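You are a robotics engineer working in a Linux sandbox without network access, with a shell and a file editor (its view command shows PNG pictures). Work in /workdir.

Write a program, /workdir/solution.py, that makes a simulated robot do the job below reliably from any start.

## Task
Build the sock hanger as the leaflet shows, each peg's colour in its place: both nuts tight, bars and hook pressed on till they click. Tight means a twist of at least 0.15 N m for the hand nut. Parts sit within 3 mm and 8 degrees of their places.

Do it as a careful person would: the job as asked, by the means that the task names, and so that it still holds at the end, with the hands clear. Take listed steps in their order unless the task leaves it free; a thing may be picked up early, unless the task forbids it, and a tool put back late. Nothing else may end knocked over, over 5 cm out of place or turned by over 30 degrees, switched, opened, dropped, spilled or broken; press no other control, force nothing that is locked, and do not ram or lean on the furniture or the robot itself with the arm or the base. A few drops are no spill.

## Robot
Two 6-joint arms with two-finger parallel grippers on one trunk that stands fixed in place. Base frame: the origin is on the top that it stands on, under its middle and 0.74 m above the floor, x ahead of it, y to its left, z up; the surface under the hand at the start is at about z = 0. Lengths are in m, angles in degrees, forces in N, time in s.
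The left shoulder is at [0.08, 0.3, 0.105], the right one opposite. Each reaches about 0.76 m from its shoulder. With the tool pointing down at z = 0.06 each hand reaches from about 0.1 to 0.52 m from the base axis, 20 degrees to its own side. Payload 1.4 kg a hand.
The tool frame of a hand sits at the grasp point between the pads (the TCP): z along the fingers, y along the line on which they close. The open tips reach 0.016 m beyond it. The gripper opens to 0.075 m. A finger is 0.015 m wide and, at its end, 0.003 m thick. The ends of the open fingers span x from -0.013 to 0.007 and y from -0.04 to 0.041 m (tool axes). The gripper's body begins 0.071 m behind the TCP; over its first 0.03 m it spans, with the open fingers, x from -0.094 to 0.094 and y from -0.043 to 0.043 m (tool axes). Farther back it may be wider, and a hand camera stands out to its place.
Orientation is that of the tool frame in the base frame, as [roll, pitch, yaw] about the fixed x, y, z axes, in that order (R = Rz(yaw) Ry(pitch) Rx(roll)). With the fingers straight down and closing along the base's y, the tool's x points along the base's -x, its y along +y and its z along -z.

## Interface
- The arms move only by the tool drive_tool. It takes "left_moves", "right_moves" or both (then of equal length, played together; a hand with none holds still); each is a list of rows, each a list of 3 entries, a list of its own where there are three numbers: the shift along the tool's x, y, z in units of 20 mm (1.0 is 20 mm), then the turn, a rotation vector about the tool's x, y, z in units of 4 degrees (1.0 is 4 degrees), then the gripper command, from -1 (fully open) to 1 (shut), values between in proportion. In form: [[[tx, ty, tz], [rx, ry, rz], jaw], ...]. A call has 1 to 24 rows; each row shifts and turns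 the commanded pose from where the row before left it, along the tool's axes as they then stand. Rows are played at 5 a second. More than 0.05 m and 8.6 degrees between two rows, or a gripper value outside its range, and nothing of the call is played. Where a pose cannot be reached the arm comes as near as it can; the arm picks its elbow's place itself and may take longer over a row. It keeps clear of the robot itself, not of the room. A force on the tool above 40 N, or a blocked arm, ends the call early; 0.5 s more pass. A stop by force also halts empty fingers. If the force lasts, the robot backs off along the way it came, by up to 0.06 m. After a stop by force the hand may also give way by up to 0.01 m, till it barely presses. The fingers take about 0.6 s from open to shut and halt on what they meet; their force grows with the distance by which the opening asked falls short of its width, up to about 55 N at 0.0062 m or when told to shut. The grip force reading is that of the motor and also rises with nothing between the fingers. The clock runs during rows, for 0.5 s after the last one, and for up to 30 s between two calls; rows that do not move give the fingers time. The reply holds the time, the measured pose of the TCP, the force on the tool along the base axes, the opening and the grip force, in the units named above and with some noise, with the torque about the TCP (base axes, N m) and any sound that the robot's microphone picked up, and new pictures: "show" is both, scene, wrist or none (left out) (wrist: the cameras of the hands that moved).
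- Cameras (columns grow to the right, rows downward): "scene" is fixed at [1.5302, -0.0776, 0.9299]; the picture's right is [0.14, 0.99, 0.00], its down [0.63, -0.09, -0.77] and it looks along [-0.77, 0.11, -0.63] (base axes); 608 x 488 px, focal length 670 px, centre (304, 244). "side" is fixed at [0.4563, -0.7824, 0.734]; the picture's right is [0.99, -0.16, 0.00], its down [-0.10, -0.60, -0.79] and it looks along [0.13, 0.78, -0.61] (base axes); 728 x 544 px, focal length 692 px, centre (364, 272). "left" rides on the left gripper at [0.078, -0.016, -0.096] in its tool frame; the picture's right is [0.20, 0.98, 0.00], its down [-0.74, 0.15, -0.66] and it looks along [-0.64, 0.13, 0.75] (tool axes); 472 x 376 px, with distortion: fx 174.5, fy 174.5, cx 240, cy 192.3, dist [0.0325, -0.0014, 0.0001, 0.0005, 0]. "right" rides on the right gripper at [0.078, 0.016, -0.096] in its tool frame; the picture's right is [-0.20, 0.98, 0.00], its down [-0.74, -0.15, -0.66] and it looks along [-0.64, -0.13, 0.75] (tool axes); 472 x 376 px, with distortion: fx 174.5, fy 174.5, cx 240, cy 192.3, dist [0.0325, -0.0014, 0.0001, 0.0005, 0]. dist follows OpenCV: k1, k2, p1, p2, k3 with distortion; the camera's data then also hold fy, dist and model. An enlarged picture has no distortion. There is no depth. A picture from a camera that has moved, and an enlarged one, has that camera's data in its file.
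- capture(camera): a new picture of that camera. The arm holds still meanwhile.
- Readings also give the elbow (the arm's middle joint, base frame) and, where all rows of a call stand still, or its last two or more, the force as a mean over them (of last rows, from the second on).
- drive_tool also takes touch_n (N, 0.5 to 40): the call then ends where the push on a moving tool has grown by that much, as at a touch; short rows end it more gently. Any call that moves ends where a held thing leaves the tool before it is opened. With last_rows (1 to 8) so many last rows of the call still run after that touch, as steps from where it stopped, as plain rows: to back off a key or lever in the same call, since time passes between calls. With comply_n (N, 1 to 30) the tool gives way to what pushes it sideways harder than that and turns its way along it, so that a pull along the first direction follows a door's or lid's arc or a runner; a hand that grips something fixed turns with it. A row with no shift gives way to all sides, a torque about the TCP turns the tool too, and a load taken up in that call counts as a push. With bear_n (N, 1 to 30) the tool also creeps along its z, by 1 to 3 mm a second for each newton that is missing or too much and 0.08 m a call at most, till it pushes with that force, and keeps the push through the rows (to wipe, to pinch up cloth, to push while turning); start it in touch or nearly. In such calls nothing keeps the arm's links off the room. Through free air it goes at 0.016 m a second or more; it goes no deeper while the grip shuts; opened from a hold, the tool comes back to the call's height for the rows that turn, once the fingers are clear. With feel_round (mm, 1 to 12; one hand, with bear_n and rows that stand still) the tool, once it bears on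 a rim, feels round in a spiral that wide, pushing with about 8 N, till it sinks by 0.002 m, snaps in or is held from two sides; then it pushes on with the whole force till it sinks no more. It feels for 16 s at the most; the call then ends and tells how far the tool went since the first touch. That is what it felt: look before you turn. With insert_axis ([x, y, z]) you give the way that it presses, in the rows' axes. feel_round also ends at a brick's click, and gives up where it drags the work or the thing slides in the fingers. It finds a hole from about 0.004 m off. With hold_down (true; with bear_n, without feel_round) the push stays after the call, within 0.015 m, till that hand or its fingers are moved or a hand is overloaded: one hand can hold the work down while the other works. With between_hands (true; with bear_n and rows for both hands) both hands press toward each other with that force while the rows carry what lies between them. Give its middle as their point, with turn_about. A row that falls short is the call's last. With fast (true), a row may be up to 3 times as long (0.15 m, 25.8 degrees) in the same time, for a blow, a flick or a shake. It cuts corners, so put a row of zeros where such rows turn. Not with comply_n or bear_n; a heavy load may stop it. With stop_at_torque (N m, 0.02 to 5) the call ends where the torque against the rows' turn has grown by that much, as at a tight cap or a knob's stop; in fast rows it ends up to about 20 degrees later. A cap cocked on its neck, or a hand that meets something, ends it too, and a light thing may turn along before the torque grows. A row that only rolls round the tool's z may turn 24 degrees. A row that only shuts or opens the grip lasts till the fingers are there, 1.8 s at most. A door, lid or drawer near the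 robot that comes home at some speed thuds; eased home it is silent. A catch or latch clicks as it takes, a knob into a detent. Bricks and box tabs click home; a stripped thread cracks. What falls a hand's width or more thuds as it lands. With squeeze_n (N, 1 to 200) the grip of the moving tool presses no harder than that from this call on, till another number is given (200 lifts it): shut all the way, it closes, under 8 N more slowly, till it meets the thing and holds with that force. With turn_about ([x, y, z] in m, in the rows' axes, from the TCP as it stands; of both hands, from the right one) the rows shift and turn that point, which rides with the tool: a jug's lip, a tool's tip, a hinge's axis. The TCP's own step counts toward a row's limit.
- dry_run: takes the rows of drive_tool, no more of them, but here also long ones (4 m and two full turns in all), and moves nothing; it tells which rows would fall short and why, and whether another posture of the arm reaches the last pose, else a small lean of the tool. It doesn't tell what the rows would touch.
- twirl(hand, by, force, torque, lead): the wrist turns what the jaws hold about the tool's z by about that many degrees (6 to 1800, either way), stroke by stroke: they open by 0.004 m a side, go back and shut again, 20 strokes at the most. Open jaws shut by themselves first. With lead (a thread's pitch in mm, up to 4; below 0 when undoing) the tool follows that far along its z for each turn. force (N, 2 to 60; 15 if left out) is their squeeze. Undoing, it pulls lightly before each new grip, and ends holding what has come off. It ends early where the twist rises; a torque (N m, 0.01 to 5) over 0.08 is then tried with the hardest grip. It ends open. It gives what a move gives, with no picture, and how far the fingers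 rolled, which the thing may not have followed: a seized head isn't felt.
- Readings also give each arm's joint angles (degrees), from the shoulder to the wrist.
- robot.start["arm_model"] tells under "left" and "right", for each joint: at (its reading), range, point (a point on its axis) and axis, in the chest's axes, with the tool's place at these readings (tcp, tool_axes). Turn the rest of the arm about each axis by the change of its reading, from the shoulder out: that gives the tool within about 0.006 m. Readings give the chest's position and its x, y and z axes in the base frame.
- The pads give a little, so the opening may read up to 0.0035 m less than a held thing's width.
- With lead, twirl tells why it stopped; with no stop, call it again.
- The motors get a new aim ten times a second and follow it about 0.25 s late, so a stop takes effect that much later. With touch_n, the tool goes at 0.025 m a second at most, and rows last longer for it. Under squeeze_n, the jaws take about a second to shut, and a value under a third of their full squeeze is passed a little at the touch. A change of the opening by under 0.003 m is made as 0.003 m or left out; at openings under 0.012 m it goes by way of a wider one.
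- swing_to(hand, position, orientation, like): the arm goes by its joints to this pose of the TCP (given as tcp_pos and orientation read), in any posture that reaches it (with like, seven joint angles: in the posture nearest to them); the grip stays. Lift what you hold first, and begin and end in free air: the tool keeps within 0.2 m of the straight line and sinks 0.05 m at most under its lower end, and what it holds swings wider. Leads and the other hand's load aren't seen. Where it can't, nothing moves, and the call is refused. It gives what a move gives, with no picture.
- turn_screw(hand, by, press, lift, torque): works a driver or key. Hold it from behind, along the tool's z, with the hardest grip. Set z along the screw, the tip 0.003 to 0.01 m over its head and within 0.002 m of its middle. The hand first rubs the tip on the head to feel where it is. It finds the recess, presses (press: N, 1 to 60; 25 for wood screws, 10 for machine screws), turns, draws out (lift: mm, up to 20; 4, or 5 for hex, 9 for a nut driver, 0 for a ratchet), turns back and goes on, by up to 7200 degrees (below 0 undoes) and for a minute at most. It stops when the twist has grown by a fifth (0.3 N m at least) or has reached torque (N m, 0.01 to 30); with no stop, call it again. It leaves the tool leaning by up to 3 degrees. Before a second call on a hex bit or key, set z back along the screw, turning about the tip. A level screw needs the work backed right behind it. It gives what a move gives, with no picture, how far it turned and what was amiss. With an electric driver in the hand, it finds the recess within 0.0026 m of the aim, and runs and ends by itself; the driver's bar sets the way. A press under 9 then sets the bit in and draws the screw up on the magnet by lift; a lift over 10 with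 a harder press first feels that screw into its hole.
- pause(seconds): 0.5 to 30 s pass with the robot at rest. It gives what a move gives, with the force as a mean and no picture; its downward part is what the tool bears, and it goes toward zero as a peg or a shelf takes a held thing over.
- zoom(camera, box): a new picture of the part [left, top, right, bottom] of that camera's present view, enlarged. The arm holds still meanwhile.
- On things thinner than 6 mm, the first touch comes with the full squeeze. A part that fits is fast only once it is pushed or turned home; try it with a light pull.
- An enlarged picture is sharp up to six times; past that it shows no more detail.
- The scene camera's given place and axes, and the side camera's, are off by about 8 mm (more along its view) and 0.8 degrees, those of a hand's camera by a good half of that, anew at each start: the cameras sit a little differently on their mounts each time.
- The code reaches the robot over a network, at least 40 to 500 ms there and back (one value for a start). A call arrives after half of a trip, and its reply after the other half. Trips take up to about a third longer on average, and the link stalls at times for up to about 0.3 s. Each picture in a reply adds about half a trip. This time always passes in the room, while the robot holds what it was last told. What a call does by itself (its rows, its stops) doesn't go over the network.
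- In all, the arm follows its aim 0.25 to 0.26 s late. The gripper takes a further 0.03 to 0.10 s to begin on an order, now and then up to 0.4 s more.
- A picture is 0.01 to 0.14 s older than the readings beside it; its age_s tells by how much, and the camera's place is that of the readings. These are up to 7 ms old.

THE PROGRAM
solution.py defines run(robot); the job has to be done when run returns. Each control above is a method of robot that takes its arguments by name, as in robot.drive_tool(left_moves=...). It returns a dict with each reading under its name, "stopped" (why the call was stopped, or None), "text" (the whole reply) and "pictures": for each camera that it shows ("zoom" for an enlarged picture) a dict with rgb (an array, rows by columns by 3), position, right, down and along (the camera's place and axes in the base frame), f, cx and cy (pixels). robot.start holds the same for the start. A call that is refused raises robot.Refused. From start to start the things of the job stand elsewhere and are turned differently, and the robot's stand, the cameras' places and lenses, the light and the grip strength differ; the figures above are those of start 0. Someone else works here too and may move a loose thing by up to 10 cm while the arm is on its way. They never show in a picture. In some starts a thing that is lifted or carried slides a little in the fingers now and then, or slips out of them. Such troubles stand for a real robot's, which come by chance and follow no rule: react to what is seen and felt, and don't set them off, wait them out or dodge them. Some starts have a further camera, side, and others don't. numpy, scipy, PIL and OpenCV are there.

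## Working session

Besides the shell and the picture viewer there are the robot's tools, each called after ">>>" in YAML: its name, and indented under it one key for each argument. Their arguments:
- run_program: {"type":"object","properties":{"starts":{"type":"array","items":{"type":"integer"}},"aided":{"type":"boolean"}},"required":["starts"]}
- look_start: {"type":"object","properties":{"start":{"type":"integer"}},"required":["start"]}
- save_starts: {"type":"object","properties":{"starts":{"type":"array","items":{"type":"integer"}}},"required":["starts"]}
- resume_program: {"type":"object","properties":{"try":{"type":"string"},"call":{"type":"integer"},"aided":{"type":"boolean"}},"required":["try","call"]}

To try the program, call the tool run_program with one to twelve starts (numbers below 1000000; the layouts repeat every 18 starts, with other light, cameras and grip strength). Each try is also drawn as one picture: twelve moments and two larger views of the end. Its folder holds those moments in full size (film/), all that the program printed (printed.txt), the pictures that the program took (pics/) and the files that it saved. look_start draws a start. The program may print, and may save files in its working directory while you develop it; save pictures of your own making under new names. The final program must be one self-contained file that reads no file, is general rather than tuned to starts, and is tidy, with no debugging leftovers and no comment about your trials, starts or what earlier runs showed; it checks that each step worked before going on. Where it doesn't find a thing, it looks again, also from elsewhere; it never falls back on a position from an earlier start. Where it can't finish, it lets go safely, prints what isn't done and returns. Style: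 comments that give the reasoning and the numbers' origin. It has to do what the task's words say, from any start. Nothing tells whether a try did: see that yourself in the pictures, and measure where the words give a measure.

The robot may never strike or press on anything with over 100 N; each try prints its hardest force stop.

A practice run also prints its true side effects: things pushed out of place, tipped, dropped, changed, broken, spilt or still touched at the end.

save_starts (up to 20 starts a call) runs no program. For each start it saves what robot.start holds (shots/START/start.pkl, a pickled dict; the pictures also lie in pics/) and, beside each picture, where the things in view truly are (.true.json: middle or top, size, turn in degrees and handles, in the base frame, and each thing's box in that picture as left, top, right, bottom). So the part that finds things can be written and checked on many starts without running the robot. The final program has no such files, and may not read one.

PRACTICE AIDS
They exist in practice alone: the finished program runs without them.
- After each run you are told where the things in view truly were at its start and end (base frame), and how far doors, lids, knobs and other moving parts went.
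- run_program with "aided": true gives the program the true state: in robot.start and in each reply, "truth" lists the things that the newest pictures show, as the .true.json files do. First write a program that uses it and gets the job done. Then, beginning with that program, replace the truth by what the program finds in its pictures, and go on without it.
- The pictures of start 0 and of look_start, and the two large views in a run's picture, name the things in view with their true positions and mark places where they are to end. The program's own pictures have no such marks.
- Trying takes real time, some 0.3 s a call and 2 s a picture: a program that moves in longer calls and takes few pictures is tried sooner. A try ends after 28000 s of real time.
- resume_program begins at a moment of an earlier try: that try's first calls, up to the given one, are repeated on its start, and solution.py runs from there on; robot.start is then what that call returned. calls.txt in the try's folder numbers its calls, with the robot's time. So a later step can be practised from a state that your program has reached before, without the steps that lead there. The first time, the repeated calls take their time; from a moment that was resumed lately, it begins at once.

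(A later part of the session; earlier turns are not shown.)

```bash
cd /workdir; wc -l src/*.py; ls runs | tail -15
```

```text
   102 src/10_math.py
   137 src/20_shape.py
   316 src/30_vision.py
    98 src/40_kinematics.py
   132 src/50_things.py
   317 src/60_arm.py
   224 src/70_cell.py
   508 src/75_finding.py
   639 src/80_handling.py
   292 src/85_job.py
  2765 total
046_start28
046_start29
048_start28
048_start29
048_start593456
049_start19
049_start28
049_start29
049_start482345
049_start500
049_start57
049_start593456
049_start617
049_start715678
049_start999999
```

```bash
cd /workdir; cat src/85_job.py
```

```text
# ---------------------------------------------------------------- the job

def stations(base, goals, entry=0, drops=(0,)):
    """Ends for a part. Letting it go higher up (mm), to slide down the rest, is a last resort."""
    return [Station(base, goal, entry * MM, drop * MM, drop / 7) for goal in goals for drop in drops]


ANY_TURN = range(0, 360, 20)


class Job(Handling):
    # --- the leaflet

    def fit_leaflet(self, cameras, doubt):
        self.leaflet.cov = doubt
        region = cube(apply(self.leaflet.world(), self.leaflet.shape.middle), (0.23, 0.23, 0.16))
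        fit = self.fit([(camera, region) for camera in cameras], [self.leaflet], self.things, 2)
        say('leaflet', pose_step(KIT, self.leaflet.world()) * MMD)
        return fit

    def see_leaflet(self, arm, doubt):
        """The hand's camera is so near the board that its view may not fit; then the fixed ones have to do."""
        return any(self.keep(self.fit_leaflet(cameras, doubt), self.leaflet, 0.55)
                   for cameras in (self.fixed + [arm.camera], self.fixed))

    def check_leaflet_held(self, arm):
        """The board is too thin for the jaws' reading to tell, and it may slide in them. The views can't
        tell that from an error of the arm, so the arm isn't calibrated by them."""
        for doubt in (slid(self.leaflet, 6, 5) + spread(3, 1), spread(20, 8)):
            fit = self.fit_leaflet(self.fixed, doubt)
            T = self.leaflet.world()
            fit.undo()
            if fit.agrees() and fit.shows(self.leaflet, 0.55) and T[2, 3] > 0.008:
                self.leaflet.T = inv(arm.hand.T) @ T
                return
        raise Trouble('the leaflet is not seen in the hand')

    def carry_leaflet(self, arm, hold, goal):
        leaflet, start = self.leaflet, self.leaflet.T
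        arm.slide(start @ hold.reach)
        arm.settle(start @ hold.reach, tries=2)
        arm.set_jaws(0, 200)
        self.attach(arm, leaflet, hold)
        arm.bear(-2.75 * UP, apply(leaflet.T, (0, -0.085, 0.08)))  # its weight, at its centre of mass
        arm.slide(self.carrying(arm, shift(z=0.03) @ start), 0.3, free=False)
        self.check_leaflet_held(arm)
        self.travel(arm, shift(z=0.06) @ goal @ hold.T, pace=0.6, room=0.025, lean=18 * DEG)
        self.check_leaflet_held(arm)
        arm.slide(self.carrying(arm, shift(z=0.02) @ goal), 0.3)
        arm.slide(self.carrying(arm, shift(z=-0.006) @ goal), 0.2, free=False)
        arm.bear()
        arm.nudge(arm.hand.T, free=False)  # so that the hand doesn't sink on as it opens
        self.detach(arm, ROOM)
        leaflet.T = goal.copy()

    def shift_leaflet(self, arm, hold, goal):
        """Whatever happens, the hand leaves along the board, as any other way would push it off its place."""
        self.travel(arm, self.leaflet.T @ hold.hover, hold.opening)
        if not self.see_leaflet(arm, standing(5, 1)):
            raise Trouble('the leaflet is not where it was')
        if self.leaflet_home is None:
            self.leaflet_home = self.leaflet.T
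        try:
            self.carry_leaflet(arm, hold, goal)
        finally:
            self.lower(arm)
            arm.set_jaws(hold.opening)
            arm.slide(arm.hand.T @ inv(hold.T) @ hold.hover)
        if not self.see_leaflet(arm, standing(6, 2)):
            raise Trouble('the leaflet is not where it was left')

    def refind_leaflet(self):
        last, steps = self.leaflet.world(), self.random.standard_normal((60, 3)) * np.linspace(0, 1, 60)[:, None]
        guesses = poses(turns(2, yaw_of(last) + 15 * DEG * steps[:, 2]), (last[:3, 3] + 0.06 * steps) * (1, 1, 0))
        self.things.remove(self.leaflet)
        if self.find_leaflet(self.fixed, 0.55, guesses):
            return True
        self.things.append(self.leaflet)
        return False

    def parking(self):
        """Places on the table's corner beside the left arm, with the leaflet's centre of mass 5 cm inside the edges."""
        return [pose(rot_z(turn * DEG), apply(self.arms[0].base(), (x, y, 0)) * (1, 1, 0)) @ shift(y=0.085)
                for turn, x, y in ((11, 0.152, 0.568), (15, 0.15, 0.575))]

    def move_leaflet(self, goals):
        arm = self.arms[0]
        ends, relays = ([Station(ROOM, T, 0.045, cost=2 * rank) for rank, T in enumerate(Ts)] for Ts in (goals, self.parking()))
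        self.rest(self.other(arm))
        for attempt in range(6):
            way = self.plan([self.leaflet], ends, HOLDS['leaflet'], arms=[arm])
            if len(way) == 1:
                way = self.plan([self.leaflet], ends, HOLDS['leaflet'], relays, [arm])
            if len(way) == 1:
                break
            *_, hold, end = way
            try:
                self.shift_leaflet(arm, hold, end.goal)
            except Trouble as trouble:
                print(trouble)
                say('TROUBLE', trouble)
                hold.cost += 2
                if not self.refind_leaflet():
                    continue
            miss = pose_step(end.goal, self.leaflet.T)
            if end in ends and np.linalg.norm(miss[:2]) < 0.02 and abs(miss[5]) < 6 * DEG:
                return
        raise Trouble('the leaflet could not be moved')

    # --- the steps

    def read_leaflet(self):
        cameras = self.fixed
        for attempt in range(3):
            if attempt:
                cameras = self.look_across()
                self.see_leaflet(self.arms[0], standing(10, 3))
            self.colours = next(filter(None, map(self.read_colours, cameras)), None)
            if self.colours:
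                return
        raise Trouble('the leaflet can\'t be read')

    def park_leaflet(self):
        """The leaflet stands between the right arm and the tray, so it waits beside the left arm."""
        self.move_leaflet(self.parking())

    def return_leaflet(self):
        """If it stood very askew, at the end of the arm's reach, it is set back a little straighter."""
        straighter = pose(rot_z(-0.5 * yaw_of(inv(self.tray.T) @ self.leaflet_home)))
        self.move_leaflet([self.leaflet_home, self.leaflet_home @ shift(y=-0.09) @ straighter @ shift(y=0.09)])
        self.leaflet_home = None

    def set_out_nuts(self):
        """Once the bars are on, an arm gets at a nut only in the gap between the inner bars, on its own side."""
        nuts = self.named('nut', self.tray)
        for x, y in ((20, 100), (0, -100)):
            nut = min(nuts, key=lambda nut: np.hypot(*(nut.T[:2, 3] / MM - (x, y))))
            nuts.remove(nut)
            if np.hypot(*(nut.T[:2, 3] / MM - (x, y))) > 15:
                self.bring([nut], stations(self.tray, places(x, y, MAT_TOP, ANY_TURN)))

    def put_bars(self):
        clues = []
        for x in (-0.02, 0.2):
            clues += self.hand_clues(self.arms[1:], apply(self.tray.T, (x, 0, 0.05)), 0.13, clues)
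        self.bars = [self.bring(self.named('bar', self.tray), stations(self.spine, places(x, 0, 0), TENON_HEIGHT, [3]))
                     for x in (-TENONS[1], -TENONS[0], TENONS[0], TENONS[1])]

    def press_home(self, team):
        for attempt in range(4):
            try:
                self.press(team, 0.5 * (1 + attempt))
                self.refit_tray()
                for arm, part in team.items():
                    part.T[2, 3] = self.ends[part][0].goal[2, 3] if part in self.fast else part.T[2, 3]
                    part.T[:3, :3] = rot_z(round(yaw_of(part.T) / math.pi) * math.pi)
                    self.check(arm, part)
            except Trouble as trouble:
                print(trouble)
                say('TROUBLE', trouble)
                for part in set(team.values()) - self.fast:
                    self.restore(part)
            if self.fast.issuperset(team.values()):
                return
        raise Trouble('no click was heard')

    def press_bars(self):
        """The spine would tip in its cradle if an outer bar were pressed alone."""
        left, right = self.arms
        for team in ({right: self.bars[3], left: self.bars[0]}, {right: self.bars[2]}, {right: self.bars[1]}):
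            self.press_home(team)

    def put_post(self):
        self.bring(self.named('post', self.tray), stations(self.spine, places(0, 0, 0), STUD_HEIGHT, [1]))

    def tighten(self, nut):
        """Runs a nut down in a light grip, counting the turns, and then twists it in a hard one till the
        wrist feels twice the twist that is asked for. The pads hold about 0.01 N m for each newton."""
        def stud():
            return shift(*apply(self.spine.world(), (math.copysign(STUD * MM, nut.T[0, 3]), 0, 0)))

        stroke, arm = max(((self.stroke(arm, nut, stud()[:3, 3]), arm) for arm in self.arms), key=lambda pair: len(pair[0]))
        if len(stroke) < 8:
            raise Trouble('neither arm can turn the nut')
        to_go, stops, squeeze = (nut.T[2, 3] / MM - PLATE - 0.3) * 2 * math.pi, '', 40  # the pitch is 1 mm
        self.rest(self.other(arm))
        self.travel(arm, arm.hover(stud() @ stroke[0]), NUT_OPENING)
        try:
            for count in range(int(10 * 360 / (3 * len(stroke)))):
                if count % 5 == 0 or stops:
                    nut.cov, self.spine.cov = spread((0.3, 0.3, 1), 0.3), spine_doubt()
                    self.keep(self.look(arm, cube(nut.world()[:3, 3], 0.06), [nut, self.spine]))
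                    say('nut', nut.T[:3, 3] * 1e3, round(to_go / DEG))
                if to_go > 0:
                    turned, _ = self.turn(arm, stud() @ stroke, 15, 1.25)
                else:
                    turned, stopped = self.turn(arm, stud() @ stroke, squeeze, 0.8, stop_at_torque=0.3)
                    stops += 'x' if stopped else '-'
                    squeeze += 5 * (to_go < -200 * DEG and not stopped)
                    if stops.endswith('xx') or stops.count('x') == 3:
                        return self.fast.add(nut)
                to_go -= turned
                nut.T[2, 3] = max(PLATE * MM, nut.T[2, 3] - turned / (2 * math.pi) * MM)
        finally:
            self.back_off(arm, NUT_OPENING)
            self.refit_tray()

    def put_nut(self, side):
        ends = stations(self.spine, places(side * STUD, 0, PLATE, ANY_TURN), STUD_HEIGHT - PLATE, [10])
        nut = self.bring(self.named('nut', self.tray), ends)
        for attempt in range(3):
            try:
                self.tighten(nut)
            except Trouble as trouble:
                print(trouble)
                say('TROUBLE', trouble)
                self.restore(nut)
            if nut in self.fast:
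                return
        raise Trouble('the nut did not get tight')

    def put_pegs(self, group):
        for x, y in EYES[group]:
            base, goals = self.spine, places(x, 0, 0)
            if y:
                base = min(self.bars, key=lambda bar: abs(bar.T[0, 3] - x * MM))
                goals = places(0, y * np.sign(base.T[0, 0]), BEAM)
            self.bring(self.named(self.colours[group], self.tray), stations(base, goals, PEG_LENGTH, (4, 11, 18, 25)))

    def put_hook(self):
        ends = stations(self.spine, places(0, 0, COLUMN_TOP, [0]), POST_TOP - COLUMN_TOP, [5])
        self.press_home({self.arms[0]: self.bring(self.named('hook', self.tray), ends)})

    def clear_hands(self):
        for arm in self.arms:
            self.rest(arm)

    def look_over(self):
        """With the hands clear, makes sure that each part is still in its place."""
        self.clear_hands()
        region = apply(self.spine.world(), cube((0, 0, 0.02), (0.19, 0.1, 0.08)))
        self.spine.cov = spread(0.7, (2.5, 0.2, 0.2))
        self.keep(self.fit([(camera, region) for camera in self.fixed], [self.spine], self.kit()))
        for part in self.strays([part for part in self.ends if self.spine in part.chain()], region):
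            self.restore(part)
        self.clear_hands()

    def give_up(self):
        """Leaves things as tidy as they can be left."""
        for arm in self.arms:
            with contextlib.suppress(Trouble):
                if arm.load is not None:
                    self.unload(arm)
        with contextlib.suppress(Trouble):
            if self.leaflet_home is not None:
                self.return_leaflet()
        with contextlib.suppress(Trouble):
            self.clear_hands()

    def steps(self):
        """The leaflet goes back before the hook goes on, as the hook would stand in its way."""
        return [('finding the things', self.survey),
                ('reading the leaflet', self.read_leaflet),
                ('moving the leaflet aside', self.park_leaflet),
                ('setting out the nuts', self.set_out_nuts),
                ('setting the bars on the spine', self.put_bars),
                ('pressing the bars home', self.press_bars),
                ('setting the post on the studs', self.put_post),
                ('the first nut', lambda: self.put_nut(1)),
                ('the second nut', lambda: self.put_nut(-1)),
                ('the outer bars\' pegs', lambda: self.put_pegs(0)),
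                ('the inner bars\' pegs', lambda: self.put_pegs(1)),
                ('the spine\'s pegs', lambda: self.put_pegs(2)),
                ('looking the hanger over', self.look_over),
                ('putting the leaflet back', self.return_leaflet),
                ('the hook', self.put_hook),
                ('the last look', self.look_over)]


def run(robot):
    job = Job(robot)
    steps = job.steps()
    try:
        while steps:
            steps[0][1]()
            steps.pop(0)
        print('The hanger is built.')
    except Exception as trouble:  # whatever it is, the hands are not to be left holding something
        print(f'Stopped, as {trouble}. Not done:', ', '.join(what for what, _ in steps))
        job.give_up()
```

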